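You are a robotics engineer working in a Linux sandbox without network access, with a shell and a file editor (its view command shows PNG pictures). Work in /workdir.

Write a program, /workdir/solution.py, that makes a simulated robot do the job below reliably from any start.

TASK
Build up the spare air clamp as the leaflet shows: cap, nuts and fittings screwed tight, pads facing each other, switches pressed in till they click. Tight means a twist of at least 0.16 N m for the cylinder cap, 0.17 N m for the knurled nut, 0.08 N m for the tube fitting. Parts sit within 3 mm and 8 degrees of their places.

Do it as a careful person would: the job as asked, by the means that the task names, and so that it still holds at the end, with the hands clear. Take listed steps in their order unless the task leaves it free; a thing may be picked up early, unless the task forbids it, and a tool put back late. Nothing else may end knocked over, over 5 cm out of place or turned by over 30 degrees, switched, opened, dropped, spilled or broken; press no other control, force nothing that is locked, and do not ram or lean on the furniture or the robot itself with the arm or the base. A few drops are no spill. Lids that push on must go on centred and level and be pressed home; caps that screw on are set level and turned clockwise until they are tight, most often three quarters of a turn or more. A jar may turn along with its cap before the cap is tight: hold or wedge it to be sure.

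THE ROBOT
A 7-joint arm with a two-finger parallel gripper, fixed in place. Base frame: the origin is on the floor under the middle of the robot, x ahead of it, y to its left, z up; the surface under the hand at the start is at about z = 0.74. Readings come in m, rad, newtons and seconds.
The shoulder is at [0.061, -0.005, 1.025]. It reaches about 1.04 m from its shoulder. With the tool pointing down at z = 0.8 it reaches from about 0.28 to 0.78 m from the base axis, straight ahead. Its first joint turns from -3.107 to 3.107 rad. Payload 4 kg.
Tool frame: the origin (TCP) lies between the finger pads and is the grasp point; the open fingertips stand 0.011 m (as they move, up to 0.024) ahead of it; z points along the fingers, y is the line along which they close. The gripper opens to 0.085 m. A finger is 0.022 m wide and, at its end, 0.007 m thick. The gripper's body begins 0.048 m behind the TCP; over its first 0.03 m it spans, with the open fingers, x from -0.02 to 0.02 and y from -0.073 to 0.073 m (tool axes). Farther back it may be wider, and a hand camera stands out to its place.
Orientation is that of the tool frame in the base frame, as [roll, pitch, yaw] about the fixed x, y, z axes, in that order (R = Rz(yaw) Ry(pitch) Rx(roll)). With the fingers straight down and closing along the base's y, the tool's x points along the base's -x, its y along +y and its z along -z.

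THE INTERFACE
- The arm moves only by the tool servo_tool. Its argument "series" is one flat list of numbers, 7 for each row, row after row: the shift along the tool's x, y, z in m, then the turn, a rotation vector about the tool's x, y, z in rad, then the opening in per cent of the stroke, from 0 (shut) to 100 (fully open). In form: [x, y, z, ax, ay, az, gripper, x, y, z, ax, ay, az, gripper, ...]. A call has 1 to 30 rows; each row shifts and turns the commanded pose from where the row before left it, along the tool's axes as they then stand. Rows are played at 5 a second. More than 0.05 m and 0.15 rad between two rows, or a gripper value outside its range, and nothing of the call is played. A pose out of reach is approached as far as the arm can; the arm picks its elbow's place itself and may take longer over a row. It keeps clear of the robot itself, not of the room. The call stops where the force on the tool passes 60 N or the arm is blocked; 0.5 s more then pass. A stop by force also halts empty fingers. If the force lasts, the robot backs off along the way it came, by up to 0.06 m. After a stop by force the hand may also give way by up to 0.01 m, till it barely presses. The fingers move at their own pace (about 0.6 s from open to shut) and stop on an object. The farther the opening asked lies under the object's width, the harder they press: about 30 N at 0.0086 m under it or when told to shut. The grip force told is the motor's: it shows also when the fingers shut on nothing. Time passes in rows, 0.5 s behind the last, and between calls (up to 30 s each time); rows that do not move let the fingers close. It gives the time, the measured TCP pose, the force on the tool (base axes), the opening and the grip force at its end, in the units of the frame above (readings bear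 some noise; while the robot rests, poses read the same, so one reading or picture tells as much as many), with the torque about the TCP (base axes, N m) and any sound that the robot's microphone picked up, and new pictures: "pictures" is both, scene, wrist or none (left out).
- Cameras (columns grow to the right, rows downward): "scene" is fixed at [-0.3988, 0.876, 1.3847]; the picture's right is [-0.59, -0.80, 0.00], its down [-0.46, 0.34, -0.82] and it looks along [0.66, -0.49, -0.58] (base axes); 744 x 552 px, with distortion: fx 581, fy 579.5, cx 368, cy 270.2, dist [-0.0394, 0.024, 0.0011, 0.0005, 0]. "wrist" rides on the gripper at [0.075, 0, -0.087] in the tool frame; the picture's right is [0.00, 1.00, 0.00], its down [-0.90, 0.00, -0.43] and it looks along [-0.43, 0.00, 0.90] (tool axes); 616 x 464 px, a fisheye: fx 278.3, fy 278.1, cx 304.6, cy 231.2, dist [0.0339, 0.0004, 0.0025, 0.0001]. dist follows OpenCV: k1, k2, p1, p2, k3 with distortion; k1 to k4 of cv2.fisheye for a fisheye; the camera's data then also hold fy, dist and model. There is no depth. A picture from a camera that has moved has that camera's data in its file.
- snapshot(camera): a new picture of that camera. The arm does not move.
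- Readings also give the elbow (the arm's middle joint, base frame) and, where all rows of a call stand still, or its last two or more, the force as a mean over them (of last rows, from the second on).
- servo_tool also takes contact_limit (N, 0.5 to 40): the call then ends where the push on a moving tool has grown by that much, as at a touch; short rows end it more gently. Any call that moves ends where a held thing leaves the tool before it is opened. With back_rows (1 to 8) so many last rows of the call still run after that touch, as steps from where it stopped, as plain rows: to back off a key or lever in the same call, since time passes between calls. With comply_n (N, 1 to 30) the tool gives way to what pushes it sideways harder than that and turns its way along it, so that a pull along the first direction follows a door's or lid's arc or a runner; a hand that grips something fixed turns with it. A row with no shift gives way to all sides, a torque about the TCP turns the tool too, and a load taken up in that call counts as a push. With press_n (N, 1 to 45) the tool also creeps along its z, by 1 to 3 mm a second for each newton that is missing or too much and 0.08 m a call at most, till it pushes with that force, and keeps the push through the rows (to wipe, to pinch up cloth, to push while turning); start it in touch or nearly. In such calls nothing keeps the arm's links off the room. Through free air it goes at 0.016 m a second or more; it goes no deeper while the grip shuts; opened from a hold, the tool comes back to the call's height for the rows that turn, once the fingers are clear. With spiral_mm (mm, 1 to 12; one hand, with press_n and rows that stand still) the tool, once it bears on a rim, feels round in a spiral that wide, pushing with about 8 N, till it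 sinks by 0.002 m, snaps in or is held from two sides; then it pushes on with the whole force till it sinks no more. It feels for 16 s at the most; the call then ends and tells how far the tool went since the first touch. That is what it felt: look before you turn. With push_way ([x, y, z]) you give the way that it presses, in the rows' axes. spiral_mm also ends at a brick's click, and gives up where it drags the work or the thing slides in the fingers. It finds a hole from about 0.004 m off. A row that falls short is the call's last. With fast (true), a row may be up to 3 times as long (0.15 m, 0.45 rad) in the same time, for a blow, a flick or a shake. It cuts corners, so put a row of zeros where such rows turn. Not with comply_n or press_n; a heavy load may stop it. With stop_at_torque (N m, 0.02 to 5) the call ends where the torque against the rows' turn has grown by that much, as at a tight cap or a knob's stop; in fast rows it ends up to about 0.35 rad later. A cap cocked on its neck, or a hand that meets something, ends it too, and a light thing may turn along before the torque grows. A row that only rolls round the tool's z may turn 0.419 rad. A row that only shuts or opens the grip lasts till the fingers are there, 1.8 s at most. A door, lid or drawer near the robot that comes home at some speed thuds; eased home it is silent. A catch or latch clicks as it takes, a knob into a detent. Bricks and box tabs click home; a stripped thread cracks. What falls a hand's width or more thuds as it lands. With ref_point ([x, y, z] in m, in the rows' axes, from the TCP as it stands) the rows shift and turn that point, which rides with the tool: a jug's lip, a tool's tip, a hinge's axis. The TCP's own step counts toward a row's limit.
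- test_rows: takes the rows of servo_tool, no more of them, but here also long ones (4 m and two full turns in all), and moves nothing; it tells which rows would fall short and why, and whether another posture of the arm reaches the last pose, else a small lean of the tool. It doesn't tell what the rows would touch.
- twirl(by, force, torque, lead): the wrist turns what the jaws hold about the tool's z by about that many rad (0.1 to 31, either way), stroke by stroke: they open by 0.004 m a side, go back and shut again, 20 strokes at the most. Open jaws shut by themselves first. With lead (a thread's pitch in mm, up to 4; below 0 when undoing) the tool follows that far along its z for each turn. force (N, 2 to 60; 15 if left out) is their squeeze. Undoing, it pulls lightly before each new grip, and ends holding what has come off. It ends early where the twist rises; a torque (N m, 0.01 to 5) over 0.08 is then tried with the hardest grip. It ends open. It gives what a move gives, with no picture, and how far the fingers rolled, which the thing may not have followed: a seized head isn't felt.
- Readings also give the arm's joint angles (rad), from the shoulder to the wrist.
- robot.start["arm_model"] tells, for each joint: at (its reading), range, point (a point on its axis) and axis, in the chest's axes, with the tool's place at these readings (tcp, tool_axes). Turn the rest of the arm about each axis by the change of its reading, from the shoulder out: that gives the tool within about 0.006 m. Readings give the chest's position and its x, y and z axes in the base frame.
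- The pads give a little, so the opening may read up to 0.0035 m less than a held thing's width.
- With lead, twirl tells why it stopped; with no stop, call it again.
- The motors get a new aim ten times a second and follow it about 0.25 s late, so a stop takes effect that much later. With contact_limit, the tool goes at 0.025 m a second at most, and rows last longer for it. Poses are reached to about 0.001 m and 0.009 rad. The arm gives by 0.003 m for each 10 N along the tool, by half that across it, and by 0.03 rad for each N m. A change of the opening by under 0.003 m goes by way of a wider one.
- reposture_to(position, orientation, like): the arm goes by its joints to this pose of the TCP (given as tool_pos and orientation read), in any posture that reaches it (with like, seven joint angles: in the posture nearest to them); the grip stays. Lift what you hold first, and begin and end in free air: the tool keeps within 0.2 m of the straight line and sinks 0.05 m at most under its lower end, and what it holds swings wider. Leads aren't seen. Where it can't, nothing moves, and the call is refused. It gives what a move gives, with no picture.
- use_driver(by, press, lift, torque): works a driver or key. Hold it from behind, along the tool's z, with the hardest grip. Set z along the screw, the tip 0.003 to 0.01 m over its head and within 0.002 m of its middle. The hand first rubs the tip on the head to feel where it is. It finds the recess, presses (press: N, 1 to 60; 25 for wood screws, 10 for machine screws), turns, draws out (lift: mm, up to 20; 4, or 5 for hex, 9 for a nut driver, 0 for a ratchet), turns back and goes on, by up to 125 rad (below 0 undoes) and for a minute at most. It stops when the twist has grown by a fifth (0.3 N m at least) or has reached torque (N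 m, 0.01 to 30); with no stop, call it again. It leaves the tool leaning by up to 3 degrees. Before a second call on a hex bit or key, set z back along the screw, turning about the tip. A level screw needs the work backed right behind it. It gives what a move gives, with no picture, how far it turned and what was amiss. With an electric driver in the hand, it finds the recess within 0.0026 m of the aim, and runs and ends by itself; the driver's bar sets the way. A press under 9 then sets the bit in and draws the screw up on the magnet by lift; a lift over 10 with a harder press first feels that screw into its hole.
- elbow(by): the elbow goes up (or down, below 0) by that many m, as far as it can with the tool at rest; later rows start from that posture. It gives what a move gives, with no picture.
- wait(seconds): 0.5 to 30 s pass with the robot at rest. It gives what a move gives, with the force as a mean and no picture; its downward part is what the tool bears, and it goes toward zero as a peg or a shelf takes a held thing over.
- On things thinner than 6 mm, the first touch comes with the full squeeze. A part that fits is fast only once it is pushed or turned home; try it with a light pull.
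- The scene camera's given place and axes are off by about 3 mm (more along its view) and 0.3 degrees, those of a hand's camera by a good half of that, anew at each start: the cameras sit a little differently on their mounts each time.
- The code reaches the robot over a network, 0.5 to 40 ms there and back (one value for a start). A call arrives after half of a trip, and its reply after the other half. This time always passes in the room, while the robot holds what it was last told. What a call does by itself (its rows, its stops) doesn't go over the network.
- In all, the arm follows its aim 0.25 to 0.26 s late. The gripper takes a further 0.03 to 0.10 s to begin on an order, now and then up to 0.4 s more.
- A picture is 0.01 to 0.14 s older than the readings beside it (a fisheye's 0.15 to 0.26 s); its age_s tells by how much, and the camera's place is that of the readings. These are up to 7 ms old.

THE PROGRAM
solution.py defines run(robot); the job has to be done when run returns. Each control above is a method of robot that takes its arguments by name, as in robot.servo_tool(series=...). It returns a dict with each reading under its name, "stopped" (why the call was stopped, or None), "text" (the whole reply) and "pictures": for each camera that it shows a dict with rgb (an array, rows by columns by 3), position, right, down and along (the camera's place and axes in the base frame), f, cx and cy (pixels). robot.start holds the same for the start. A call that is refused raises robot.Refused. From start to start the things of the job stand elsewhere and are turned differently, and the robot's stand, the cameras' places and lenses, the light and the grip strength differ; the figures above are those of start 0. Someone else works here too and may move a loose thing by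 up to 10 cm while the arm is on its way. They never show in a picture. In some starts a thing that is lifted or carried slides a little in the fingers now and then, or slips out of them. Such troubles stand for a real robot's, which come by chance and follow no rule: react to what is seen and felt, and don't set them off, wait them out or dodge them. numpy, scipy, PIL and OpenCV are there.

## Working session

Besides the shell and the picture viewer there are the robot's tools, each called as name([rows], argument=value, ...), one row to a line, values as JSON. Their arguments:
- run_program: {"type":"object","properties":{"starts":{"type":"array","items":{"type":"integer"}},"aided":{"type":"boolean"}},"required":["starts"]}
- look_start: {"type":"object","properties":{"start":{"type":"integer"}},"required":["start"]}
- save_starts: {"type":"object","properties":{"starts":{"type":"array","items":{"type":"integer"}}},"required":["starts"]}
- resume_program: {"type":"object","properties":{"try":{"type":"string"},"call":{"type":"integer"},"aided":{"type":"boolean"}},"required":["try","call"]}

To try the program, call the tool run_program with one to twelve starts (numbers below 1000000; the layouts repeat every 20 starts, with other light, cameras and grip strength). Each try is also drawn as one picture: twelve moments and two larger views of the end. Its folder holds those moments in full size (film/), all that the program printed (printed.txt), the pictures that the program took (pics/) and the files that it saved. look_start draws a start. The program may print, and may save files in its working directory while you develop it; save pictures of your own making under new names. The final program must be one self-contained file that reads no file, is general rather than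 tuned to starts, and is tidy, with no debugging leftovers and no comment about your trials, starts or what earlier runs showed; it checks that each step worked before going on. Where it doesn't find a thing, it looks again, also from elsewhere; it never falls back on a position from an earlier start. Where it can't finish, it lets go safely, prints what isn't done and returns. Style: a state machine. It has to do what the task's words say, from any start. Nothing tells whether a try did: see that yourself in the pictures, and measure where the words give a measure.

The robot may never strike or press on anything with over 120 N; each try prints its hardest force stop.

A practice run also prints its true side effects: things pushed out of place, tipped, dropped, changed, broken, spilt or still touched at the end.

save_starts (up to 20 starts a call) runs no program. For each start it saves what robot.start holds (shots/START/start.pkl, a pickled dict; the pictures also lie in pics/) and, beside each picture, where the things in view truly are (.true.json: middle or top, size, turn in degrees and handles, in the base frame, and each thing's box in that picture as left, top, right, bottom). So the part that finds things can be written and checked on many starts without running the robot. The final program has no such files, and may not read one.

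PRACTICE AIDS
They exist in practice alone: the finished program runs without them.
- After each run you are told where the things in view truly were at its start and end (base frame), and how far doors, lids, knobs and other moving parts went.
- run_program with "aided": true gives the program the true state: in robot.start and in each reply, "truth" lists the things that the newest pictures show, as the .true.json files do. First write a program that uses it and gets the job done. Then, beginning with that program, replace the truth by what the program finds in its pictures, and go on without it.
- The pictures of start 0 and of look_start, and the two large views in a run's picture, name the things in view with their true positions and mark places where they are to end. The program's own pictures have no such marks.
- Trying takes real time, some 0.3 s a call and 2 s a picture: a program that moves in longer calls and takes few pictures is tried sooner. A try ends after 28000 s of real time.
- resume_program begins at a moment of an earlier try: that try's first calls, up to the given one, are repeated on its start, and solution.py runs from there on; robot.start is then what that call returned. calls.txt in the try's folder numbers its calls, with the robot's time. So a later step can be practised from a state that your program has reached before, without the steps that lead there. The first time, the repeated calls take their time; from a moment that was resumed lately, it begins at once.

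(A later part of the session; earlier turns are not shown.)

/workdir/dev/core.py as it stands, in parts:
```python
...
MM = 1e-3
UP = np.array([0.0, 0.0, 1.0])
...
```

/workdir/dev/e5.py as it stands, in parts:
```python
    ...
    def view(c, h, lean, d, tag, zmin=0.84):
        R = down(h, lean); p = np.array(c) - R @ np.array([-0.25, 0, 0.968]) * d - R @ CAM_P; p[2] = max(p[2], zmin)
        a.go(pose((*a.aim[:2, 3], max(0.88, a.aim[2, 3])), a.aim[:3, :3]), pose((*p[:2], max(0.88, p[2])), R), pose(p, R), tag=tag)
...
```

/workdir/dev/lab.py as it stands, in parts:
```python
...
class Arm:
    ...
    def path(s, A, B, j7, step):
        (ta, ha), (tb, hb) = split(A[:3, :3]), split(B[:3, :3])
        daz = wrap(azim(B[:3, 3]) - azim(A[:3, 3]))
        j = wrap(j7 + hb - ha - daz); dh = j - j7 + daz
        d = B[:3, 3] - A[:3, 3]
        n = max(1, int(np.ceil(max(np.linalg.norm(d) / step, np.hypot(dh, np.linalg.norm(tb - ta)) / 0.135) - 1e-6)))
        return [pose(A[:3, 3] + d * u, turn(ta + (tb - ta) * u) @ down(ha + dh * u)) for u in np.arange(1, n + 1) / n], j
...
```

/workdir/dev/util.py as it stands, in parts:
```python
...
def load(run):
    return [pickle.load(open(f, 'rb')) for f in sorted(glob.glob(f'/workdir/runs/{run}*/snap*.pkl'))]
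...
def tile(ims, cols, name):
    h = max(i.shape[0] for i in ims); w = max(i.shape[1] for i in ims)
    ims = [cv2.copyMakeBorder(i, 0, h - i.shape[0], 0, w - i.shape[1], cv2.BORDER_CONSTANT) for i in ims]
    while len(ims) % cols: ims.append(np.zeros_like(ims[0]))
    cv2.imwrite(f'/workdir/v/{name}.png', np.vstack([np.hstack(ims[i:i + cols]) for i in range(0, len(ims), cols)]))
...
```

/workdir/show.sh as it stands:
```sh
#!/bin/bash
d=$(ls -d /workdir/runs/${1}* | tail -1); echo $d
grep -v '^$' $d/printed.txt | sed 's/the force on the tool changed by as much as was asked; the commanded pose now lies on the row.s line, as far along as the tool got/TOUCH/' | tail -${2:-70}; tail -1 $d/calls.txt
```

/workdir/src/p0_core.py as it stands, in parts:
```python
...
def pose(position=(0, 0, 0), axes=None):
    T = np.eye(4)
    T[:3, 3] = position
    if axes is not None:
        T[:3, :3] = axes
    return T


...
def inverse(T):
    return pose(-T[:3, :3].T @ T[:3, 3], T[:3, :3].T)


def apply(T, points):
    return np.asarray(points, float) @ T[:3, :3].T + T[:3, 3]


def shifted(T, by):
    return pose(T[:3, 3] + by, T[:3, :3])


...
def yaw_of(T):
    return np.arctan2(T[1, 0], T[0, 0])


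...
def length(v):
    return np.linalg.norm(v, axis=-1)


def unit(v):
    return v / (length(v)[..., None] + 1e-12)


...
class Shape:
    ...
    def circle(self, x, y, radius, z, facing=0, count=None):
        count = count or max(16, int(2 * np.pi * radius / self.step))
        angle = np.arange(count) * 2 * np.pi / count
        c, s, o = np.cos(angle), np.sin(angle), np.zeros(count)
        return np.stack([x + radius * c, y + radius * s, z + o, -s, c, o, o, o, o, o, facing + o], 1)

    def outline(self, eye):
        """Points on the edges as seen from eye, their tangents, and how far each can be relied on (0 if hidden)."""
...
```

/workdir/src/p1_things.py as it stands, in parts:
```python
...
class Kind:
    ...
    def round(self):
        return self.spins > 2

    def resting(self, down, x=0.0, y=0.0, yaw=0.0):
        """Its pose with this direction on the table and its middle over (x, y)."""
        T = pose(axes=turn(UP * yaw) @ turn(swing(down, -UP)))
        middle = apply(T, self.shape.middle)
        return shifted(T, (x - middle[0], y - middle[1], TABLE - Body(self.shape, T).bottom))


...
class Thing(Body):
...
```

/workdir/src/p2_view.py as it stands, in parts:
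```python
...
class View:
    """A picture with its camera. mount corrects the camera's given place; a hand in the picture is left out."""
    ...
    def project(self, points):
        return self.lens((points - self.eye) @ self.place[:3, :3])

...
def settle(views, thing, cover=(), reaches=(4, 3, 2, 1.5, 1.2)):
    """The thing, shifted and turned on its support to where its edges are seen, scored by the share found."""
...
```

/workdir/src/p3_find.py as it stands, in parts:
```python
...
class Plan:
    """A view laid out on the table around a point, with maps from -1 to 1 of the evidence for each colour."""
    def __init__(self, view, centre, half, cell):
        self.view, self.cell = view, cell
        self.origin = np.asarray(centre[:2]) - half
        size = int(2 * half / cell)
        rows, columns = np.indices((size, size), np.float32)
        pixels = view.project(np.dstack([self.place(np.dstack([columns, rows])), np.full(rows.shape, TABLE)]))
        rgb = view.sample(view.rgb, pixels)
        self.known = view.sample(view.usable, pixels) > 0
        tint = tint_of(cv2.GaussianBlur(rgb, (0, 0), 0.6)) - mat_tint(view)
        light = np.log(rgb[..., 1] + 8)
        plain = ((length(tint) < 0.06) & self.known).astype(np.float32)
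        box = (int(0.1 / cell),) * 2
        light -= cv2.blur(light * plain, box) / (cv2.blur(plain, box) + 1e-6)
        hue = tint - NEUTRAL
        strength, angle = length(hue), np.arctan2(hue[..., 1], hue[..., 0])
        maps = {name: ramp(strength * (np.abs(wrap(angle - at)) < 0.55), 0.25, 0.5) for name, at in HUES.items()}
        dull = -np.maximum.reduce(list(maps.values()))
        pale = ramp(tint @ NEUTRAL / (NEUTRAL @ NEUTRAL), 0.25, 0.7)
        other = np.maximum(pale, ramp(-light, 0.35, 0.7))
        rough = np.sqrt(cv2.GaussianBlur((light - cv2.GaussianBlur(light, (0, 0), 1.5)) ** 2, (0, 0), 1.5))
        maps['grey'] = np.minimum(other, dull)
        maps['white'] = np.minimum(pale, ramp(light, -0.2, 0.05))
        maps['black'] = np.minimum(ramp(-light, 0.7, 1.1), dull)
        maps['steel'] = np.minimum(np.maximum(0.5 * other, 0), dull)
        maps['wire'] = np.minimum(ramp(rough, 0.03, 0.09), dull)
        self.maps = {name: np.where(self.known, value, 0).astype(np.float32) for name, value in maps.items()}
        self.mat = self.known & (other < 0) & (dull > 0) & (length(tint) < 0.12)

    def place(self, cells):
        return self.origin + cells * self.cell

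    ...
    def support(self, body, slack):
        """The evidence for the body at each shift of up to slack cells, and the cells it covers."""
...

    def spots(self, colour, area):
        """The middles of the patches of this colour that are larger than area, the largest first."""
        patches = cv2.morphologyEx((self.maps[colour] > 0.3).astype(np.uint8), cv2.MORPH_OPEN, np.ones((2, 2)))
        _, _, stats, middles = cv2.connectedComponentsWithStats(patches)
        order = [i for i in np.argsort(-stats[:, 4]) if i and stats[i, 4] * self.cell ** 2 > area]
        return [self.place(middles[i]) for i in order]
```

View /workdir/start0/pics/000_scene.png

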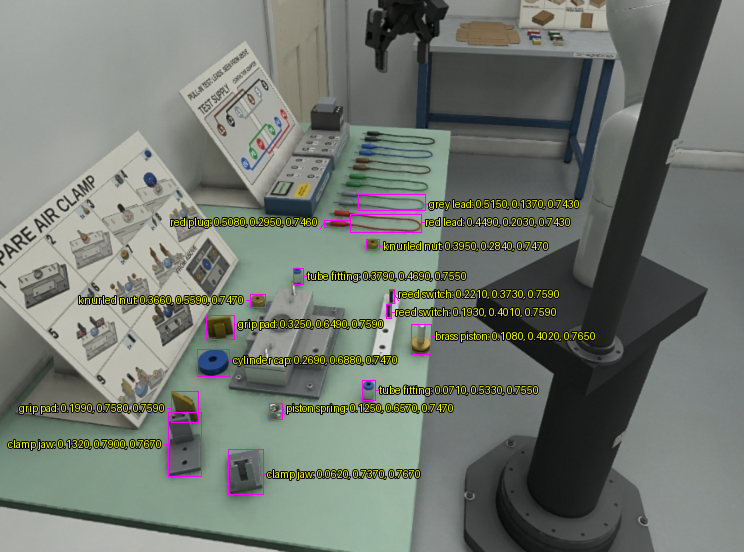

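View /workdir/start0/pics/000_wrist.png

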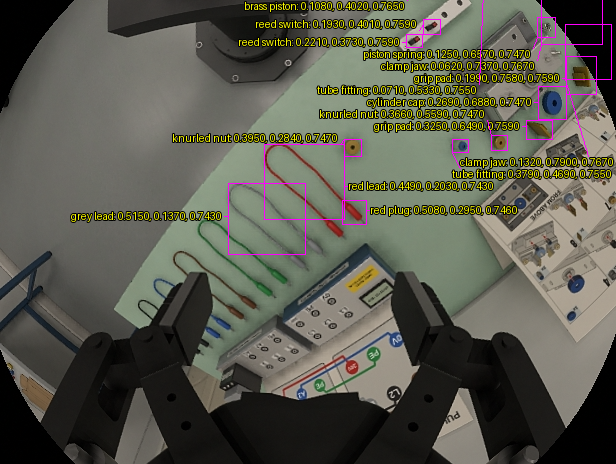

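```bash
cd /workdir; cat dev/lab.py; cat dev/util.py; ls shots/0 shots/0/pics; python3 -c "
import json;print(json.dumps(json.load(open('shots/0/pics/000_scene.true.json')))[:2500])"; ls runs
```

```text
import pickle
np.set_printoptions(precision=2, suppress=True, linewidth=200)
CAM_P = np.array([0.075, 0, -0.087])
FLIP = np.diag([-1.0, 1.0, -1.0])
SH = np.array([0.061, -0.005, 1.025])
def down(heading, lean=0.0):
    return turn((0, 0, heading)) @ turn((0, -lean, 0)) @ FLIP
def tip(w):
    return np.interp(w, [0, 0.026, 0.04, 0.051, 0.07, 0.085], [0.0239, 0.0237, 0.0225, 0.0208, 0.0163, 0.0109])
def split(R):
    axis = np.cross(-UP, R[:, 2]); tilt = unit(axis) * np.arctan2(np.linalg.norm(axis), -R[2, 2])
    return tilt, yaw_of(turn(-tilt) @ R @ FLIP)
def azim(p): return np.arctan2(p[1] - SH[1], p[0] - SH[0])
class Arm:
    def __init__(s, robot):
        s.robot = robot; s.r = robot.start; s.aim = s.tool; s.g = min(100, s.r['opening'] / 0.00085); s.n = 0
    @property
    def tool(s): return pose(s.r['tool_pos'], Rotation.from_euler('xyz', s.r['orientation']).as_matrix())
    def path(s, A, B, j7, step):
        (ta, ha), (tb, hb) = split(A[:3, :3]), split(B[:3, :3])
        daz = wrap(azim(B[:3, 3]) - azim(A[:3, 3]))
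        j = wrap(j7 + hb - ha - daz); dh = j - j7 + daz
        d = B[:3, 3] - A[:3, 3]
        n = max(1, int(np.ceil(max(np.linalg.norm(d) / step, np.hypot(dh, np.linalg.norm(tb - ta)) / 0.135) - 1e-6)))
        return [pose(A[:3, 3] + d * u, turn(ta + (tb - ta) * u) @ down(ha + dh * u)) for u in np.arange(1, n + 1) / n], j
    def play(s, rows, **k):
        while rows:
            s.r = s.robot.servo_tool(series=[float(x) for r in rows[:30] for x in r], pictures='none', **k); rows = rows[30:]
            if s.r['stopped'] or 'out of reach' in s.r['text']: break
    def extra(s):
        known = ('t:', 'tool_pos', 'orientation', 'ft_', 'opening', 'finger_force', 'joint angles', 'elbow', 'chest', 'joints allow', 'truth')
        return ' | '.join(l for l in s.r['text'].split('\n') if l and not l.startswith(known))[:600]
    def show(s, tag):
        r = s.r; L = inverse(F) @ s.tool
        print(f"{tag:9s} t{r['t']:.0f} p", (L[:3, 3] * 1000).round(1), 'tip', round((L[2, 3] - tip(r['opening'])) * 1000, 1), 'h', round(np.degrees(split(L[:3, :3])[1]), 1), 'e', ((s.tool[:3, 3] - s.aim[:3, 3]) * 1000).round(1), (turn_of(s.tool[:3, :3] @ s.aim[:3, :3].T) * 1000).round(), 'F', r['ft_force'], r['ft_torque'], 'o', r['opening'], r['finger_force'], s.extra())
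    def go(s, *Ts, g=None, step=0.045, rest=0, tag='go', **k):
        if g is not None: s.g = g
        rows = []; A = s.aim; j7 = s.r['joint angles'][6]
        for B in Ts:
            P, j7 = s.path(A, B, j7, step); last = A
            for X in P:
                D = inverse(A) @ X; rows.append([*D[:3, 3], *turn_of(D[:3, :3]), s.g]); A = X
        s.play(rows + [[0] * 6 + [s.g]] * rest, **k)
        s.aim = A
        if s.r['stopped']:
            d = unit(A[:3, 3] - last[:3, 3]); s.aim = pose(last[:3, 3] + d * ((s.tool[:3, 3] - last[:3, 3]) @ d), A[:3, :3])
        s.show(tag)
    def call(s, name, **k):
        s.r = getattr(s.robot, name)(**k); s.show(name); s.aim = s.tool
    def press(s, force, rows=5, tag='press', **k):
        s.play([[0] * 6 + [s.g]] * rows, press_n=force, **k); s.show(tag); s.aim = s.tool
    def grip(s, g, tag='grip'):
        s.g = g; s.play([[0] * 6 + [g]]); s.show(tag)
    def snap(s, cam='wrist', tag=''):
        s.r = s.robot.wait(seconds=0.5)
        r = s.robot.snapshot(camera=cam)
        d = dict(r['pictures'][cam]); d['tool'] = s.tool; d['truth'] = r.get('truth'); d['tag'] = tag; d['opening'] = s.r['opening']; d['joints'] = s.r['joint angles']
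        pickle.dump(d, open(f'snap{s.n:03d}.pkl', 'wb')); s.n += 1
        return d
    def truth(s, name):
        d = s.snap('scene')
        for t in d['truth'] or []:
            if name in t['name'] and 'centre' in t: print('   ', t['name'], (apply(inverse(F), t['centre']) * 1000).round(1), 'yaw', t['yaw'], 'tilt', t['tilt'], t['foot_top_z'])
    def up(s, z=0.93): return pose((*s.aim[:2, 3], z), s.aim[:3, :3])
    def over(s, xy, heading, z, g=None, tag='over', top=0.90):
        s.go(s.up(max(top, s.aim[2, 3])), pose((*xy, top), down(heading)), pose((*xy, z), down(heading)), g=g, rest=1, tag=tag)
    def pick(s, xy, heading, width, tipz, room=0.016):
        z = 0.74 + tipz + tip(width)
        s.over(xy, heading, z + 0.03, g=(width + room) / 0.00085)
        s.go(s.up(z), step=0.005, contact_limit=5, tag='down'); s.grip(0)
        s.go(s.up(z + 0.02), step=0.01, tag='lift')
F = flat(0.5298, 0.2876, 0.74, np.radians(0.13))
def fx(x, y): return apply(F, (x * MM, y * MM, 0))[:2]
def where(a, name, near):
    d = a.snap()
    c = [apply(inverse(F), t['centre']) * 1000 for t in d['truth'] or [] if name in t['name'] and 'centre' in t]
    if not c: print('   none', name); return None
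    ts = [t for t in d['truth'] if name in t['name'] and 'centre' in t]
    i = int(np.argmin([np.linalg.norm(p[:2] - near) for p in c])); print('   ', name, c[i].round(1), ts[i]['yaw'], ts[i]['tilt'], ts[i]['foot_top_z'])
    return c[i]
def align(a, name, xy):
    a.go(shifted(a.aim, -UP * 0.004), step=0.001, tag='creep')
    c = where(a, name, xy)
    if c is not None: a.aim = shifted(a.aim, -np.r_[(np.array(xy) - c[:2]) * MM, 0]); a.goal = None
def roll(a, by, step, lead=0, g=None):
    n = int(np.ceil(abs(by) / step - 1e-6)); return [[0, 0, lead * by / n / 6.283, 0, 0, by / n, a.g if g is None else g]] * n
import cv2, numpy as np, pickle, glob
def load(run):
    return [pickle.load(open(f, 'rb')) for f in sorted(glob.glob(f'/workdir/runs/{run}*/snap*.pkl'))]
def proj(p, X):
    X = np.atleast_2d(X) - p['position']
    x, y, z = X @ p['right'], X @ p['down'], X @ p['along']
    r = np.hypot(x, y) + 1e-12; t = np.arctan2(r, z); k = p['dist']
    d = t * (1 + k[0]*t**2 + k[1]*t**4 + k[2]*t**6 + k[3]*t**8)
    return np.stack([p['cx'] + p['f'] * d * x / r, p['cy'] + p['fy'] * d * y / r], -1)
def virt(p, c, half, n=500, up=(0, 0, 1)):
    """pinhole re-rendering centred on c; half = half width in m at c"""
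    c = np.array(c, float); z = c - p['position']; z /= np.linalg.norm(z)
    x = -p['right'] + z * (p['right'] @ z); x /= np.linalg.norm(x); y = np.cross(z, x)
    half = np.broadcast_to(half, 2); m = int(n * half[1] / half[0])
    u, v = np.meshgrid(np.linspace(-half[0], half[0], n), np.linspace(-half[1], half[1], m))
    uv = proj(p, (c + u[..., None] * x + v[..., None] * y).reshape(-1, 3)).astype(np.float32).reshape(m, n, 2)
    return cv2.remap(p['rgb'][..., ::-1].copy(), uv[..., 0], uv[..., 1], cv2.INTER_CUBIC)
def tile(ims, cols, name):
    h = max(i.shape[0] for i in ims); w = max(i.shape[1] for i in ims)
    ims = [cv2.copyMakeBorder(i, 0, h - i.shape[0], 0, w - i.shape[1], cv2.BORDER_CONSTANT) for i in ims]
    while len(ims) % cols: ims.append(np.zeros_like(ims[0]))
    cv2.imwrite(f'/workdir/v/{name}.png', np.vstack([np.hstack(ims[i:i + cols]) for i in range(0, len(ims), cols)]))
def vray(p, c, half, n, uv):
    c = np.array(c, float); z = c - p['position']; z /= np.linalg.norm(z)
    x = -p['right'] + z * (p['right'] @ z); x /= np.linalg.norm(x); y = np.cross(z, x)
    half = np.broadcast_to(half, 2); m = int(n * half[1] / half[0])
    q = c + x * half[0] * (2 * uv[0] / (n - 1) - 1) + y * half[1] * (2 * uv[1] / (m - 1) - 1)
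    d = q - p['position']; return p['position'], d / np.linalg.norm(d)
def tri(rays):
    A = sum(np.eye(3) - np.outer(d, d) for o, d in rays); b = sum((np.eye(3) - np.outer(d, d)) @ o for o, d in rays)
    X = np.linalg.solve(A, b)
    return X, max(np.linalg.norm(np.cross(X - o, d)) for o, d in rays)
shots/0:
pics
start.pkl

shots/0/pics:
000_scene.json
000_scene.png
000_scene.true.json
000_wrist.json
000_wrist.png
000_wrist.true.json
{"time_s": 0.0, "things": [{"name": "brass piston", "centre": [0.108, 0.402, 0.765], "size": [0.031, 0.031, 0.05], "yaw": 49.0, "tilt": 0, "foot_top_z": [0.74, 0.79], "box": [411, 324, 431, 354]}, {"name": "piston spring", "centre": [0.125, 0.657, 0.747], "size": [0.018, 0.018, 0.015], "yaw": -126.0, "tilt": 0, "foot_top_z": [0.74, 0.755], "box": [269, 403, 282, 419]}, {"name": "clamp jaw", "centre": [0.062, 0.737, 0.767], "size": [0.056, 0.04, 0.054], "yaw": -23.0, "tilt": 0, "foot_top_z": [0.74, 0.794], "box": [228, 449, 263, 494]}, {"name": "grip pad", "centre": [0.199, 0.758, 0.759], "size": [0.012, 0.04, 0.038], "yaw": -67.0, "tilt": 0, "foot_top_z": [0.74, 0.778], "box": [171, 391, 198, 422]}, {"name": "clamp jaw", "centre": [0.132, 0.79, 0.767], "size": [0.056, 0.04, 0.054], "yaw": 158.0, "tilt": 0, "foot_top_z": [0.74, 0.794], "box": [168, 412, 201, 476]}, {"name": "grip pad", "centre": [0.325, 0.649, 0.759], "size": [0.012, 0.04, 0.038], "yaw": 155.0, "tilt": 0, "foot_top_z": [0.74, 0.778], "box": [206, 315, 234, 339]}, {"name": "cylinder cap", "centre": [0.269, 0.688, 0.747], "size": [0.046, 0.046, 0.014], "yaw": 157.0, "tilt": 0, "foot_top_z": [0.74, 0.754], "box": [197, 349, 229, 376]}, {"name": "knurled nut", "centre": [0.366, 0.559, 0.747], "size": [0.024, 0.024, 0.014], "yaw": -101.0, "tilt": 0, "foot_top_z": [0.74, 0.754],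 "box": [250, 294, 265, 307]}, {"name": "tube fitting", "centre": [0.379, 0.469, 0.755], "size": [0.017, 0.017, 0.03], "yaw": -9.0, "tilt": 0, "foot_top_z": [0.74, 0.77], "box": [293, 268, 303, 284]}, {"name": "reed switch", "centre": [0.193, 0.401, 0.759], "size": [0.009, 0.007, 0.033], "yaw": -45.0, "tilt": 0, "foot_top_z": [0.743, 0.776], "box": [386, 304, 391, 318]}, {"name": "knurled nut", "centre": [0.395, 0.284, 0.747], "size": [0.024, 0.024, 0.014], "yaw": 42.0, "tilt": 0, "foot_top_z": [0.74, 0.754], "box": [366, 239, 379, 249]}, {"name": "tube fitting", "centre": [0.071, 0.533, 0.755], "size": [0.017, 0.017, 0.03], "yaw": -111.0, "tilt": 0, "foot_top_z": [0.74, 0.77], "box": [362, 380, 375, 400]}, {"name": "reed switch", "centre": [0.221, 0.373, 0.759], "size": [0.009, 0.007, 0.033], "yaw": -45.0, "tilt": 0, "foot_top_z": [0.743, 0.776], "box": [389, 289, 394, 303]}, {"name": "red lead", "centre": [0.449, 0.203, 0.743], "corners": [[0.392, 0.17, 0.742], [0.419, 0.147, 0.742], [0.52, 0.245, 0.746], [0.489, 0.276, 0.746]], "top_z": 0.746, "box": [350, 214, 421, 232]}, {"name": "red plug", "centre": [0.508, 0.295, 0
002_start9
003_start19
004_start19
005_start0
005_start19
005_start4
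005_start5
006_start19
007_start19
008_start19
009_start19
010_start19
011_start19
012_start19
013_start19
014_start19
015_start19
016_start19
```

```bash
cd /workdir; cat > dev/env.py <<'EOF'
import glob, json, pickle, time, sys
exec('\n'.join(open(f).read() for f in sorted(glob.glob('/workdir/src/p*.py'))))
sys.path.insert(0, '/workdir/dev')
from util import load, tile, virt
np.set_printoptions(precision=2, suppress=True, linewidth=200)
NAMES = {'brass piston': PISTON, 'piston spring': SPRING, 'cylinder cap': CAP, 'clamp jaw': JAW, 'knurled nut': NUT, 'grip pad': PAD, 'tube fitting': FITTING, 'reed switch': SWITCH}
def start(n): return pickle.load(open(f'/workdir/shots/{n}/start.pkl', 'rb'))
def truth(n):
    out = []
    for c in ('scene', 'wrist'):
        for t in json.load(open(f'/workdir/shots/{n}/pics/000_{c}.true.json'))['things']:
            if not any(t['name'] == o['name'] and t.get('centre') == o.get('centre') for o in out): out.append(t)
    return out
def overlay(view, bodies, centre=None, half=None, n=500, scale=1):
    im = np.clip(view.rgb[..., ::-1], 0, 255).astype(np.uint8).copy()
    if centre is None:
        im = cv2.resize(im, None, fx=scale, fy=scale, interpolation=cv2.INTER_CUBIC)
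        pr = lambda P: (view.project(P) + 0.5) * scale - 0.5
    else:
        c = np.array(centre, float); z = unit(c - view.eye); x = view.place[:3, 0]; x = unit(x - z * (x @ z)); y = np.cross(z, x); D = length(c - view.eye)
        u, v = np.meshgrid(np.linspace(-half, half, n), np.linspace(-half, half, n))
        uv = view.project(c + u[..., None] * x + v[..., None] * y).astype(np.float32)
        im = cv2.remap(im, uv[..., 0], uv[..., 1], cv2.INTER_CUBIC)
        def pr(P):
            d = P - view.eye; return (np.stack([d @ x, d @ y], -1) * (D / (d @ z))[:, None] / half + 1) * (n - 1) / 2
    for b in bodies:
        pts, _, tr = b.shape.outline(apply(inverse(b.pose), view.eye))
        for p in pr(apply(b.pose, pts[tr > 0])):
            if np.abs(p).max() < 5000: cv2.circle(im, (int(round(p[0])), int(round(p[1]))), 0, (255, 0, 255), -1)
    return im
EOF
python3 - <<'EOF'
exec(open('/workdir/dev/env.py').read())
for n in range(20):
    print(n, [(t['name'], t.get('centre'), t.get('yaw'), t.get('size')) for t in truth(n) if t['name'] not in NAMES and 'lead' not in t['name'] and 'plug' not in t['name']], sum(t['name'] in NAMES for t in truth(n)))
print(start(0).keys())
EOF
```

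```text
0 [] 13
1 [] 13
2 [] 13
3 [] 13
4 [] 13
5 [] 13
6 [] 13
7 [] 13
8 [('contact bridge', [0.139, 0.575, 0.755], -45.0, [0.036, 0.008, 0.022]), ('contact bridge', [0.168, 0.603, 0.755], -45.0, [0.036, 0.008, 0.022]), ('contact bridge', [0.196, 0.631, 0.755], -45.0, [0.036, 0.008, 0.022])] 13
9 [] 13
10 [] 13
11 [('leaflet', [0.49, 0.616, 0.873], -43.0, [0.42, 0.193, 0.265])] 13
12 [] 13
13 [] 13
14 [] 13
15 [] 13
16 [] 13
17 [] 13
18 [('contact bridge', [0.069, 0.575, 0.755], -45.0, [0.036, 0.008, 0.022]), ('contact bridge', [0.097, 0.603, 0.755], -45.0, [0.036, 0.008, 0.022]), ('contact bridge', [0.125, 0.631, 0.755], -45.0, [0.036, 0.008, 0.022])] 13
19 [('leaflet', [0.776, 0.274, 0.873], -88.0, [0.42, 0.193, 0.265])] 13
dict_keys(['stopped', 'text', 't', 'tool_pos', 'orientation', 'ft_force', 'ft_torque', 'opening', 'finger_force', 'joint angles', 'elbow', 'chest position', 'chest axes', 'pictures', 'arm_model'])
```

```bash
cd /workdir; python3 - <<'EOF'
import re
s = open('src/p3_find.py').read()
s = s.replace("""        box = (int(0.1 / cell),) * 2
        light -= cv2.blur(light * plain, box) / (cv2.blur(plain, box) + 1e-6)
""", """        box, usual = (int(0.1 / cell),) * 2, (light * plain).sum() / (plain.sum() + 1e-6)
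        light -= (cv2.blur(light * plain, box) + 0.01 * usual) / (cv2.blur(plain, box) + 0.01)
""")
s += '''

def find_clamp(view):
    """The clamp body, which is the large grey thing with the mat all round it, or None."""
    plan = Plan(view, (0, 0), 1.1, 4 * MM)
    grey, mat = plan.maps['grey'], plan.mat.astype(np.float32)
    island = cv2.blur(grey, (33, 33)) + 2 * cv2.blur(mat, (91, 91))
    island[cv2.blur(grey, (33, 33)) < 0.6] = 0
    peaks = np.argwhere((island == cv2.dilate(island, np.ones((31, 31)))) & (island > 1.2))
    found = []
    for row, column in sorted(peaks, key=lambda peak: -island[tuple(peak)])[:3]:
        guesses = [plan.slide(Thing.of(CLAMP, CLAMP.resting(-UP, *plan.place(np.array([column, row])), yaw)), 60 * MM)
                   for yaw in np.arange(0, 360, 10) * DEG]
        found += [settle([view], guess, reaches=(8, 6, 5, 4, 3, 2, 1.5))
                  for guess in sorted(guesses, key=lambda guess: -guess.score)[:8]]
    return max((clamp for clamp in found if clamp.score > 0.3), key=lambda clamp: clamp.score, default=None)
'''
s = s.replace('''    def spots(self''', '''    def slide(self, thing, slack):
        """The thing, shifted by up to slack to where the evidence for it is greatest."""
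        slack = round(slack / self.cell)
        total, _ = self.support(thing, slack)
        _, score, _, at = cv2.minMaxLoc(total)
        return Thing.of(thing.kind, shifted(thing.pose, (*(np.array(at) - slack) * self.cell, 0)), score)

    def spots(self''')
open('src/p3_find.py', 'w').write(s)
EOF
cat > dev/t1.py <<'EOF'
exec(open('/workdir/dev/env.py').read())
ims = []; out = {}
for n in range(20):
    v = View(start(n)['pictures']['scene']); t = time.time()
    c = find_clamp(v)
    print(n, None if c is None else (c.pose[:2, 3].round(3), round(yaw_of(c.pose) / DEG, 1), round(c.score, 2)), round(time.time() - t, 2))
    if c: ims.append(overlay(v, [c], c.middle, 0.16, 300)); out[n] = c.pose
tile(ims, 5, 'a'); pickle.dump(out, open('/workdir/dev/clamps.pkl', 'wb'))
EOF
python3 dev/t1.py
```

```text
0 (array([0.25, 0.57]), np.float64(44.4), 0.68) 4.44
1 (array([0.39, 0.57]), np.float64(44.3), 0.72) 4.02
2 (array([0.53, 0.29]), np.float64(-0.5), 0.77) 4.37
3 (array([0.53, 0.34]), np.float64(0.4), 0.73) 4.43
4 (array([0.49, 0.4 ]), np.float64(44.5), 0.8) 4.22
5 (array([0.28, 0.62]), np.float64(44.8), 0.79) 4.3
6 (array([0.5 , 0.33]), np.float64(44.5), 0.76) 4.32
7 (array([0.53, 0.29]), np.float64(0.2), 0.69) 4.13
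8 (array([0.56, 0.34]), np.float64(44.6), 0.79) 4.18
9 (array([0.36, 0.61]), np.float64(45.2), 0.79) 4.28
10 (array([0.53, 0.23]), np.float64(-0.6), 0.74) 4.38
11 (array([0.28, 0.48]), np.float64(45.1), 0.76) 4.37
12 (array([0.25, 0.58]), np.float64(44.4), 0.61) 4.49
13 (array([0.28, 0.54]), np.float64(45.0), 0.73) 4.44
14 (array([0.32, 0.58]), np.float64(45.1), 0.71) 4.39
15 (array([0.52, 0.29]), np.float64(-0.3), 0.73) 4.34
16 (array([0.64, 0.28]), np.float64(-0.6), 0.74) 4.08
17 (array([0.31, 0.51]), np.float64(44.5), 0.79) 3.91
18 (array([0.49, 0.34]), np.float64(46.1), 0.73) 4.26
19 (array([0.53, 0.28]), np.float64(-1.0), 0.63) 4.17
```

View /workdir/v/a.png

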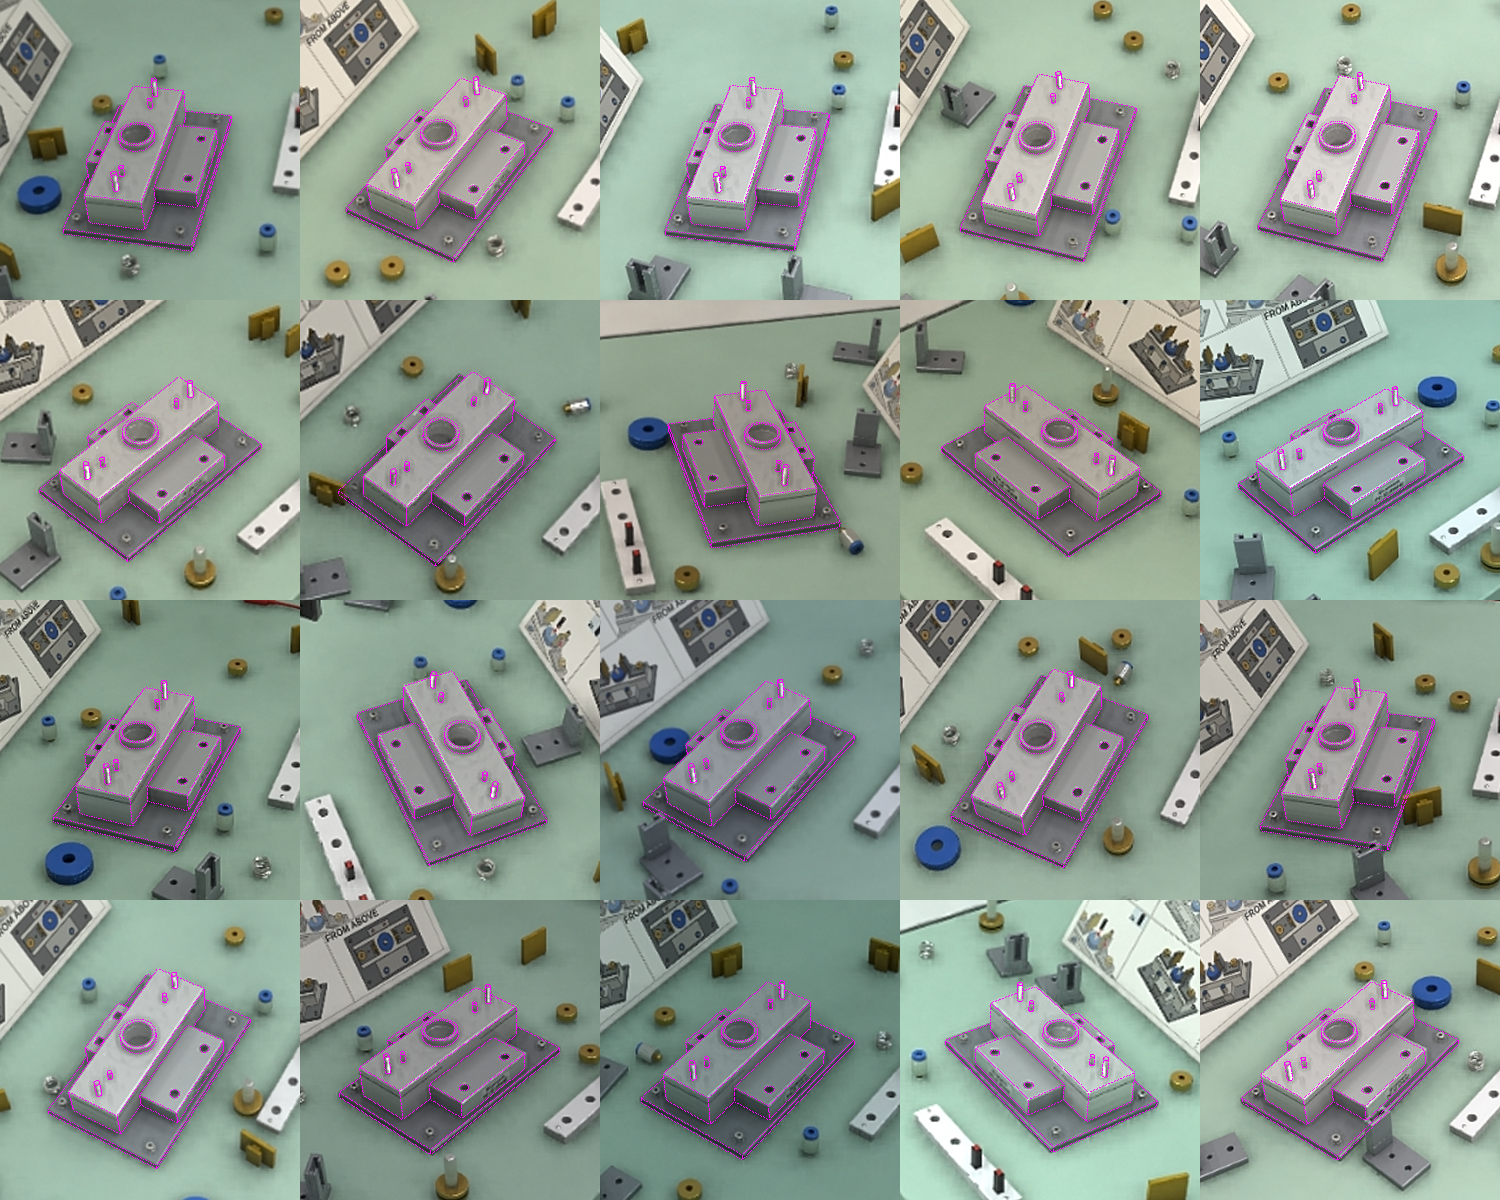

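```bash
cd /workdir; python3 - <<'EOF'
exec(open('/workdir/dev/env.py').read())
s = start(10); print(s['arm_model']); print(s['text'])
for n in range(20):
    s = start(n); print(n, s['tool_pos'], s['joint angles'], s['elbow'], s['chest position'], s['arm_model']['joints'][1]['point'] if 'joints' in s['arm_model'] else '')
EOF
cat dev/e6.py | head -60; ./show.sh 016 30
```

```text
{'at': [2.07973, -0.75328, 1.40342, 1.56748, 0.74735, 1.68599, 2.51153], 'range': [[-3.05433, 3.05433], [-2.19911, 2.19911], [-3.05433, 3.05433], [0.03491, 2.53073], [-3.05433, 3.05433], [-2.04204, 2.04204], [-3.05433, 3.05433]], 'point': [[0.06, 0.0, -0.1284], [0.0647, 0.0026, 0.0], [0.1404, -0.12, 0.1535], [0.2073, -0.2421, 0.3112], [0.3715, -0.1168, 0.3398], [0.4565, -0.0548, 0.3521], [0.4566, -0.0546, 0.1846]], 'axis': [[0.0, 0.0, 1.0], [-0.8733, -0.4872, 0.0], [-0.3333, 0.5974, -0.7294], [-0.4959, 0.547, 0.6745], [-0.803, -0.5845, -0.1164], [-0.5884, 0.8085, -0.0008], [-0.0016, -0.0002, 1.0]], 'slides': [False, False, False, False, False, False, False], 'tcp': [0.4569, -0.0546, 0.0426], 'tool_axes': [[-1.0, 0.0009, -0.0016], [0.0009, 1.0, 0.0002], [0.0016, 0.0002, -1.0]]}
t: 0.0
tool_pos: [0.4568, -0.0543, 1.0674]
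orientation: [3.142, 0.002, -3.141]
ft_force: [-0.6, -1.0, 0.0]
ft_torque: [-0.01, -0.02, 0.01]
opening: 0.0852
finger_force: 0.0
joint angles: [2.08, -0.754, 1.403, 1.567, 0.747, 1.686, 2.512]
elbow: [0.2061, -0.2418, 1.3358]
chest position: [0.0001, -0.0002, 1.0247]
chest axes: [[1.0, 0.0004, 0.0], [-0.0004, 1.0, 0.0], [0.0, 0.0, 1.0]]
0 [0.4104, 0.2073, 1.0975] [0.119, 0.272, -0.56, 1.419, 0.143, 1.492, 2.468] [0.1694, 0.006, 1.4307] [0.0001, 0.0, 1.0249] 
1 [0.5202, 0.128, 1.0155] [-0.218, 0.555, -0.826, 1.389, 0.407, 1.37, 2.531] [0.2714, -0.0545, 1.3851] [-0.0, -0.0001, 1.0246] 
2 [0.433, 0.1549, 1.0797] [-0.347, 0.403, -1.096, 1.471, 0.358, 1.485, 2.395] [0.2056, -0.0638, 1.4139] [-0.0001, -0.0001, 1.0248] 
3 [0.3452, 0.2463, 1.0247] [0.524, 0.202, -0.225, 1.71, 0.047, 1.236, 2.382] [0.1336, 0.034, 1.4393] [-0.0001, 0.0001, 1.025] 
4 [0.3894, 0.1848, 1.0788] [-0.056, 0.222, -0.707, 1.559, 0.145, 1.414, 2.48] [0.1477, -0.0156, 1.4371] [-0.0, -0.0, 1.0247] 
5 [0.3713, 0.3082, 1.0101] [0.703, 0.346, -0.103, 1.557, 0.037, 1.241, 2.33] [0.1705, 0.0886, 1.4223] [0.0001, -0.0001, 1.0247] 
6 [0.4457, 0.1121, 1.1105] [-0.51, 0.449, -1.257, 1.386, 0.424, 1.604, 2.442] [0.2082, -0.0961, 1.4052] [0.0001, -0.0001, 1.0249] 
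7 [0.3714, 0.3338, 1.0479] [0.801, 0.361, -0.023, 1.407, 0.007, 1.375, 2.318] [0.1658, 0.107, 1.4186] [0.0001, 0.0001, 1.0248] 
8 [0.2525, 0.3604, 1.0275] [1.04, 0.264, -0.049, 1.613, 0.014, 1.265, 2.051] [0.1181, 0.089, 1.4309] [0.0, -0.0, 1.0248] 
9 [0.074, 0.3692, 1.1106] [1.503, 0.134, -0.031, 1.506, 0.003, 1.501, 1.607] [0.0685, 0.0559, 1.4426] [0.0001, -0.0001, 1.0249] 
10 [0.4568, -0.0543, 1.0674] [2.08, -0.754, 1.403, 1.567, 0.747, 1.686, 2.512] [0.2061, -0.2418, 1.3358] [0.0001, -0.0002, 1.0247] 
11 [0.1585, 0.4318, 1.0156] [1.293, 0.349, -0.07, 1.531, 0.024, 1.262, 1.773] [0.1058, 0.1357, 1.4226] [-0.0001, 0.0001, 1.0247] 
12 [0.3601, 0.2861, 1.0442] [0.688, 0.267, -0.093, 1.553, 0.024, 1.323, 2.358] [0.1485, 0.0662, 1.4302] [0.0001, -0.0, 1.0248] 
13 [0.2453, 0.3452, 1.0622] [1.038, 0.202, -0.045, 1.578, 0.009, 1.361, 2.058] [0.1083, 0.0708, 1.4361] [0.0, 0.0001, 1.0249] 
14 [-0.0228, 0.4592, 1.0077] [1.651, 0.414, -0.143, 1.463, 0.059, 1.269, 1.342] [0.054, 0.1691, 1.4082] [-0.0002, 0.0, 1.0248] 
15 [0.3946, 0.1768, 1.0568] [-0.042, 0.229, -0.656, 1.616, 0.141, 1.346, 2.508] [0.1503, -0.0087, 1.4354] [-0.0, -0.0001, 1.0249] 
16 [0.4469, 0.108, 1.1115] [-0.522, 0.449, -1.26, 1.384, 0.426, 1.609, 2.452] [0.2096, -0.0974, 1.4074] [-0.0, -0.0, 1.0248] 
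17 [0.3709, 0.2717, 1.0134] [0.581, 0.29, -0.176, 1.628, 0.054, 1.227, 2.372] [0.1619, 0.0614, 1.4278] [-0.0, 0.0001, 1.025] 
18 [0.109, 0.3599, 1.1074] [1.424, 0.119, -0.009, 1.532, 0.002, 1.489, 1.709] [0.0725, 0.0464, 1.442] [0.0002, -0.0001, 1.0248] 
19 [0.4331, 0.1546, 1.0553] [-0.337, 0.408, -1.063, 1.536, 0.36, 1.41, 2.393] [0.2122, -0.0611, 1.4149] [0.0, -0.0, 1.0249] 
def put(a, name, xy, depth, limit=6):
    a.go(shifted(a.aim, -UP * 0.004), step=0.001, tag='creep')
    c = where(a, name, xy)
    off = np.r_[(np.array(xy) - c[:2]) * MM, 0] if c is not None else np.zeros(3)
    a.go(shifted(a.aim, off), shifted(a.aim, off - UP * depth), step=0.002, contact_limit=limit, tag='insert'); where(a, name, xy)
def crank(a, xy, z, opened, fast, n, lead):
    h = np.radians(-70); total = 0
    a.grip(opened); a.go(pose((*fx(*xy), z), down(h)), rest=1)
    while total < fast:
        a.play([[0] * 6 + [0]] + roll(a, 2.4, 0.41, lead, g=0)); a.show('stroke'); total += 2.4
        a.play([[0] * 6 + [opened]] + roll(a, -2.4, 0.41, lead, g=opened))
    for j in range(n):
        a.grip(0)
        for k in range(16):
            a.play(roll(a, 0.15, 1, lead)); total += 0.15; print('%.2f:%.2f' % (total, a.r['ft_torque'][2]), a.extra(), end=' ')
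        print(); a.grip(opened); a.play(roll(a, -2.4, 0.41, lead, g=opened))
    a.aim = pose((*fx(*xy), z), down(h))
def run(robot):
    a = Arm(robot); H = -np.pi
    a.pick((0.313, 0.280), H, 0.0165, 0.012)
    a.over(fx(-62.2, 32), H, 0.74 + 0.040 + 0.012 + tip(0.0165), top=0.92)
    put(a, 'fitting', (-62.2, 32), 0.015, 8)
    crank(a, (-62.2, 32), 0.74 + 0.035 + tip(0.0165), 28, 9, 5, 0.001); where(a, 'fitting', (-62.2, 32))
    a.pick((0.518, 0.138), H, 0.046, 0.004)
    a.over(fx(0, 0), H, 0.74 + 0.070 + tip(0.046))
    put(a, 'cap', (0, 0), 0.015, 12)
    crank(a, (0, 0), 0.74 + 0.053 + tip(0.046), 64, 14, 4, 0.0015); where(a, 'cap', (0, 0))
    a.go(a.up(0.92))
    print('\n' * 3000)
/workdir/runs/016_start19
down      t139 p [ -11.1 -148.8   27.9] tip 9.8 h -179.7 e [1.  0.8 2.3] [0. 0. 7.] F [0.1, -0.1, -0.8] [0.0, 0.02, -0.02] o 0.0624 0.0 
grip      t140 p [ -11.2 -148.7   28. ] tip 6.3 h -179.7 e [0.9 0.9 2.4] [ 2. -2.  7.] F [-0.1, 0.3, -0.2] [0.01, 0.01, -0.02] o 0.0454 37.5 mean force: [0.01, 0.08, 0.37]
lift      t141 p [ -11.3 -148.7   48.9] tip 27.2 h -179.7 e [0.8 0.9 3.3] [ 2. -4.  7.] F [-0.2, -0.2, 2.1] [0.01, -0.02, -0.01] o 0.0454 37.8 
over      t144 p [-0.4  0.9 91.6] tip 69.9 h -179.7 e [-0.4  0.9  0. ] [ 2. -2.  7.] F [-0.3, 0.2, -0.3] [0.04, 0.0, 0.0] o 0.0454 37.3 
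creep     t145 p [-0.2  0.7 89.6] tip 67.9 h -179.7 e [-0.2  0.7  2. ] [ 2. -2.  7.] F [1.0, 0.0, -0.6] [-0.01, 0.0, 0.03] o 0.0454 37.8 
    cap [-0.8  0.4 68. ] 82.0 0 [0.801, 0.815]
insert    t149 p [ 0.8 -0.3 80.7] tip 59.0 h -179.7 e [ 0.   0.1 -0. ] [ 2. -2.  7.] F [0.5, 0.1, -0.4] [-0.02, 0.03, 0.0] o 0.0454 37.6 stopped in row 9: TOUCH
    cap [ 0.2 -0.6 60. ] 82.0 0 [0.793, 0.807]
grip      t151 p [ 0.3  0.5 80.8] tip 60.7 h -179.7 e [-0.5  0.9  0.1] [ 2. -4.  7.] F [0.2, -0.6, -0.1] [-0.04, -0.02, 0.01] o 0.054 0.0 mean force: [0.08, -0.47, 0.0]
go        t155 p [-0.9  1.1 74.2] tip 54.1 h -69.7 e [-0.9  1.1 -0.4] [ 4. -0.  7.] F [-0.1, -0.6, 0.0] [-0.01, 0.02, -0.01] o 0.054 0.1 
stroke    t158 p [ 1.7 -1.  73.6] tip 52.1 h 152.4 e [ 1.7 -1.  -1. ] [    2.     1. -2400.] F [1.7, -3.2, 3.1] [-0.04, 0.06, 0.02] o 0.0462 37.6 
stroke    t163 p [ 0.7 -0.7 73.4] tip 51.7 h 152.5 e [ 0.7 -0.7 -1.2] [   -0.     3. -2398.] F [-0.4, -3.9, 0.2] [-0.03, 0.01, 0.05] o 0.0449 37.2 
stroke    t169 p [ 1.1 -1.1 73.8] tip 52.2 h 152.2 e [ 1.1 -1.1 -0.8] [    3.     3. -2403.] F [0.7, -3.3, 0.0] [-0.01, 0.12, 0.05] o 0.0456 37.8 
stroke    t174 p [ 0.5 -0.8 73.7] tip 52.1 h 152.3 e [ 0.5 -0.8 -0.9] [    3.     3. -2402.] F [1.0, -3.6, -0.9] [0.05, 0.03, -0.07] o 0.0457 37.6 
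stroke    t180 p [ 1.1 -1.1 73.4] tip 51.6 h 152.4 e [ 1.1 -1.1 -1.2] [    7.     3. -2400.] F [3.1, -1.8, -0.3] [-0.04, 0.03, 0.05] o 0.0448 37.4 
stroke    t185 p [ 0.8 -0.9 72.9] tip 51.3 h 152.0 e [ 0.8 -0.9 -1.7] [    8.    -2. -2407.] F [0.5, -4.2, 0.5] [0.12, -0.03, -0.01] o 0.0458 37.6 
grip      t189 p [-0.1  0.1 74.6] tip 52.9 h -69.8 e [-0.1  0.1  0. ] [-2. -3.  5.] F [-2.1, -0.7, 1.1] [0.05, -0.05, -0.02] o 0.0453 37.5 mean force: [-1.65, -0.85, 0.68]
14.55:0.03  14.70:-0.02  14.85:0.02  15.00:0.00  15.15:0.00  15.30:0.01  15.45:-0.02  15.60:0.00  15.75:0.03  15.90:0.05  16.05:0.06  16.20:0.00  16.35:0.02  16.50:0.01  16.65:0.04  16.80:0.05  
grip      t203 p [ 0.2 -0.6 74. ] tip 54.2 h 152.5 e [ 0.2 -0.6 -0.6] [    6.     0. -2397.] F [-1.1, -0.1, -0.1] [-0.05, 0.03, 0.01] o 0.0554 0.1 mean force: [0.29, -0.22, 0.03]
grip      t207 p [-0.3  0.  74.1] tip 52.4 h -69.4 e [-0.3  0.  -0.5] [ 1. -3. 12.] F [0.5, -0.2, 0.8] [0.0, -0.02, 0.0] o 0.0454 37.9 mean force: [0.09, 0.29, 0.19]
16.95:0.05  17.10:0.02  17.25:0.03  17.40:0.00  17.55:0.01  17.70:-0.01  17.85:0.01  18.00:0.03  18.15:0.02  18.30:0.04  18.45:0.17  18.60:0.27  18.75:0.25  18.90:0.53  19.05:0.26  19.20:0.86  
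grip      t222 p [-0.7 -0.4 74. ] tip 54.1 h 153.1 e [-0.7 -0.4 -0.6] [   -3.     1. -2388.] F [-0.1, 0.7, 0.2] [-0.02, -0.02, 0.0] o 0.055 0.1 mean force: [0.07, -0.09, -0.52]
grip      t226 p [-0.1  0.2 74.8] tip 53.2 h -69.5 e [-0.1  0.2  0.2] [-0.  0. 10.] F [0.1, -0.7, -0.1] [0.03, 0.03, -0.01] o 0.0458 37.5 mean force: [0.03, -0.15, -0.22]
19.35:0.25  19.50:0.89  19.65:0.65  19.80:0.36  19.95:0.14  20.10:0.83  20.25:0.56  20.40:0.26  20.55:0.93  20.70:0.71  20.85:0.42  21.00:0.37  21.15:0.74  21.30:0.52  21.45:0.19  21.60:0.88  
grip      t241 p [-0.5  0.5 75. ] tip 55.1 h 152.9 e [-0.5  0.5  0.4] [    3.    -4. -2390.] F [1.1, 0.7, 0.8] [0.03, -0.01, 0.02] o 0.0547 0.1 mean force: [0.18, -0.12, -0.42]
grip      t246 p [-0.4  0.4 75.9] tip 54.3 h -69.4 e [-0.4  0.4  1.3] [ 1. -1. 12.] F [0.4, 0.6, 0.6] [0.03, -0.04, 0.0] o 0.046 37.1 mean force: [0.05, 0.36, 0.19]
21.75:0.24  21.90:0.73  22.05:0.70  22.20:0.38  22.35:0.16  22.50:0.74  22.65:0.57  22.80:0.26  22.95:0.79  23.10:0.69  23.25:0.41  23.40:0.20  23.55:0.74  23.70:0.54  23.85:0.24  24.00:0.87  
grip      t259 p [ 0.1 -0.4 76.9] tip 57.0 h 154.3 e [ 0.1 -0.4  2.3] [    4.    -5. -2367.] F [0.0, -0.1, 0.2] [-0.01, 0.01, 0.01] o 0.0548 0.1 mean force: [0.21, 0.04, 0.12]
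    cap [ 0.2 -0.6 55. ] 82.0 0 [0.788, 0.802]
go        t264 p [  0.3   0.6 184.4] tip 164.5 h -69.4 e [0.3 0.6 4.4] [ 4. -0. 12.] F [-0.1, 0.3, 0.2] [0.0, 0.01, 0.03] o 0.0548 0.0 
222 264.2 s servo_tool
```

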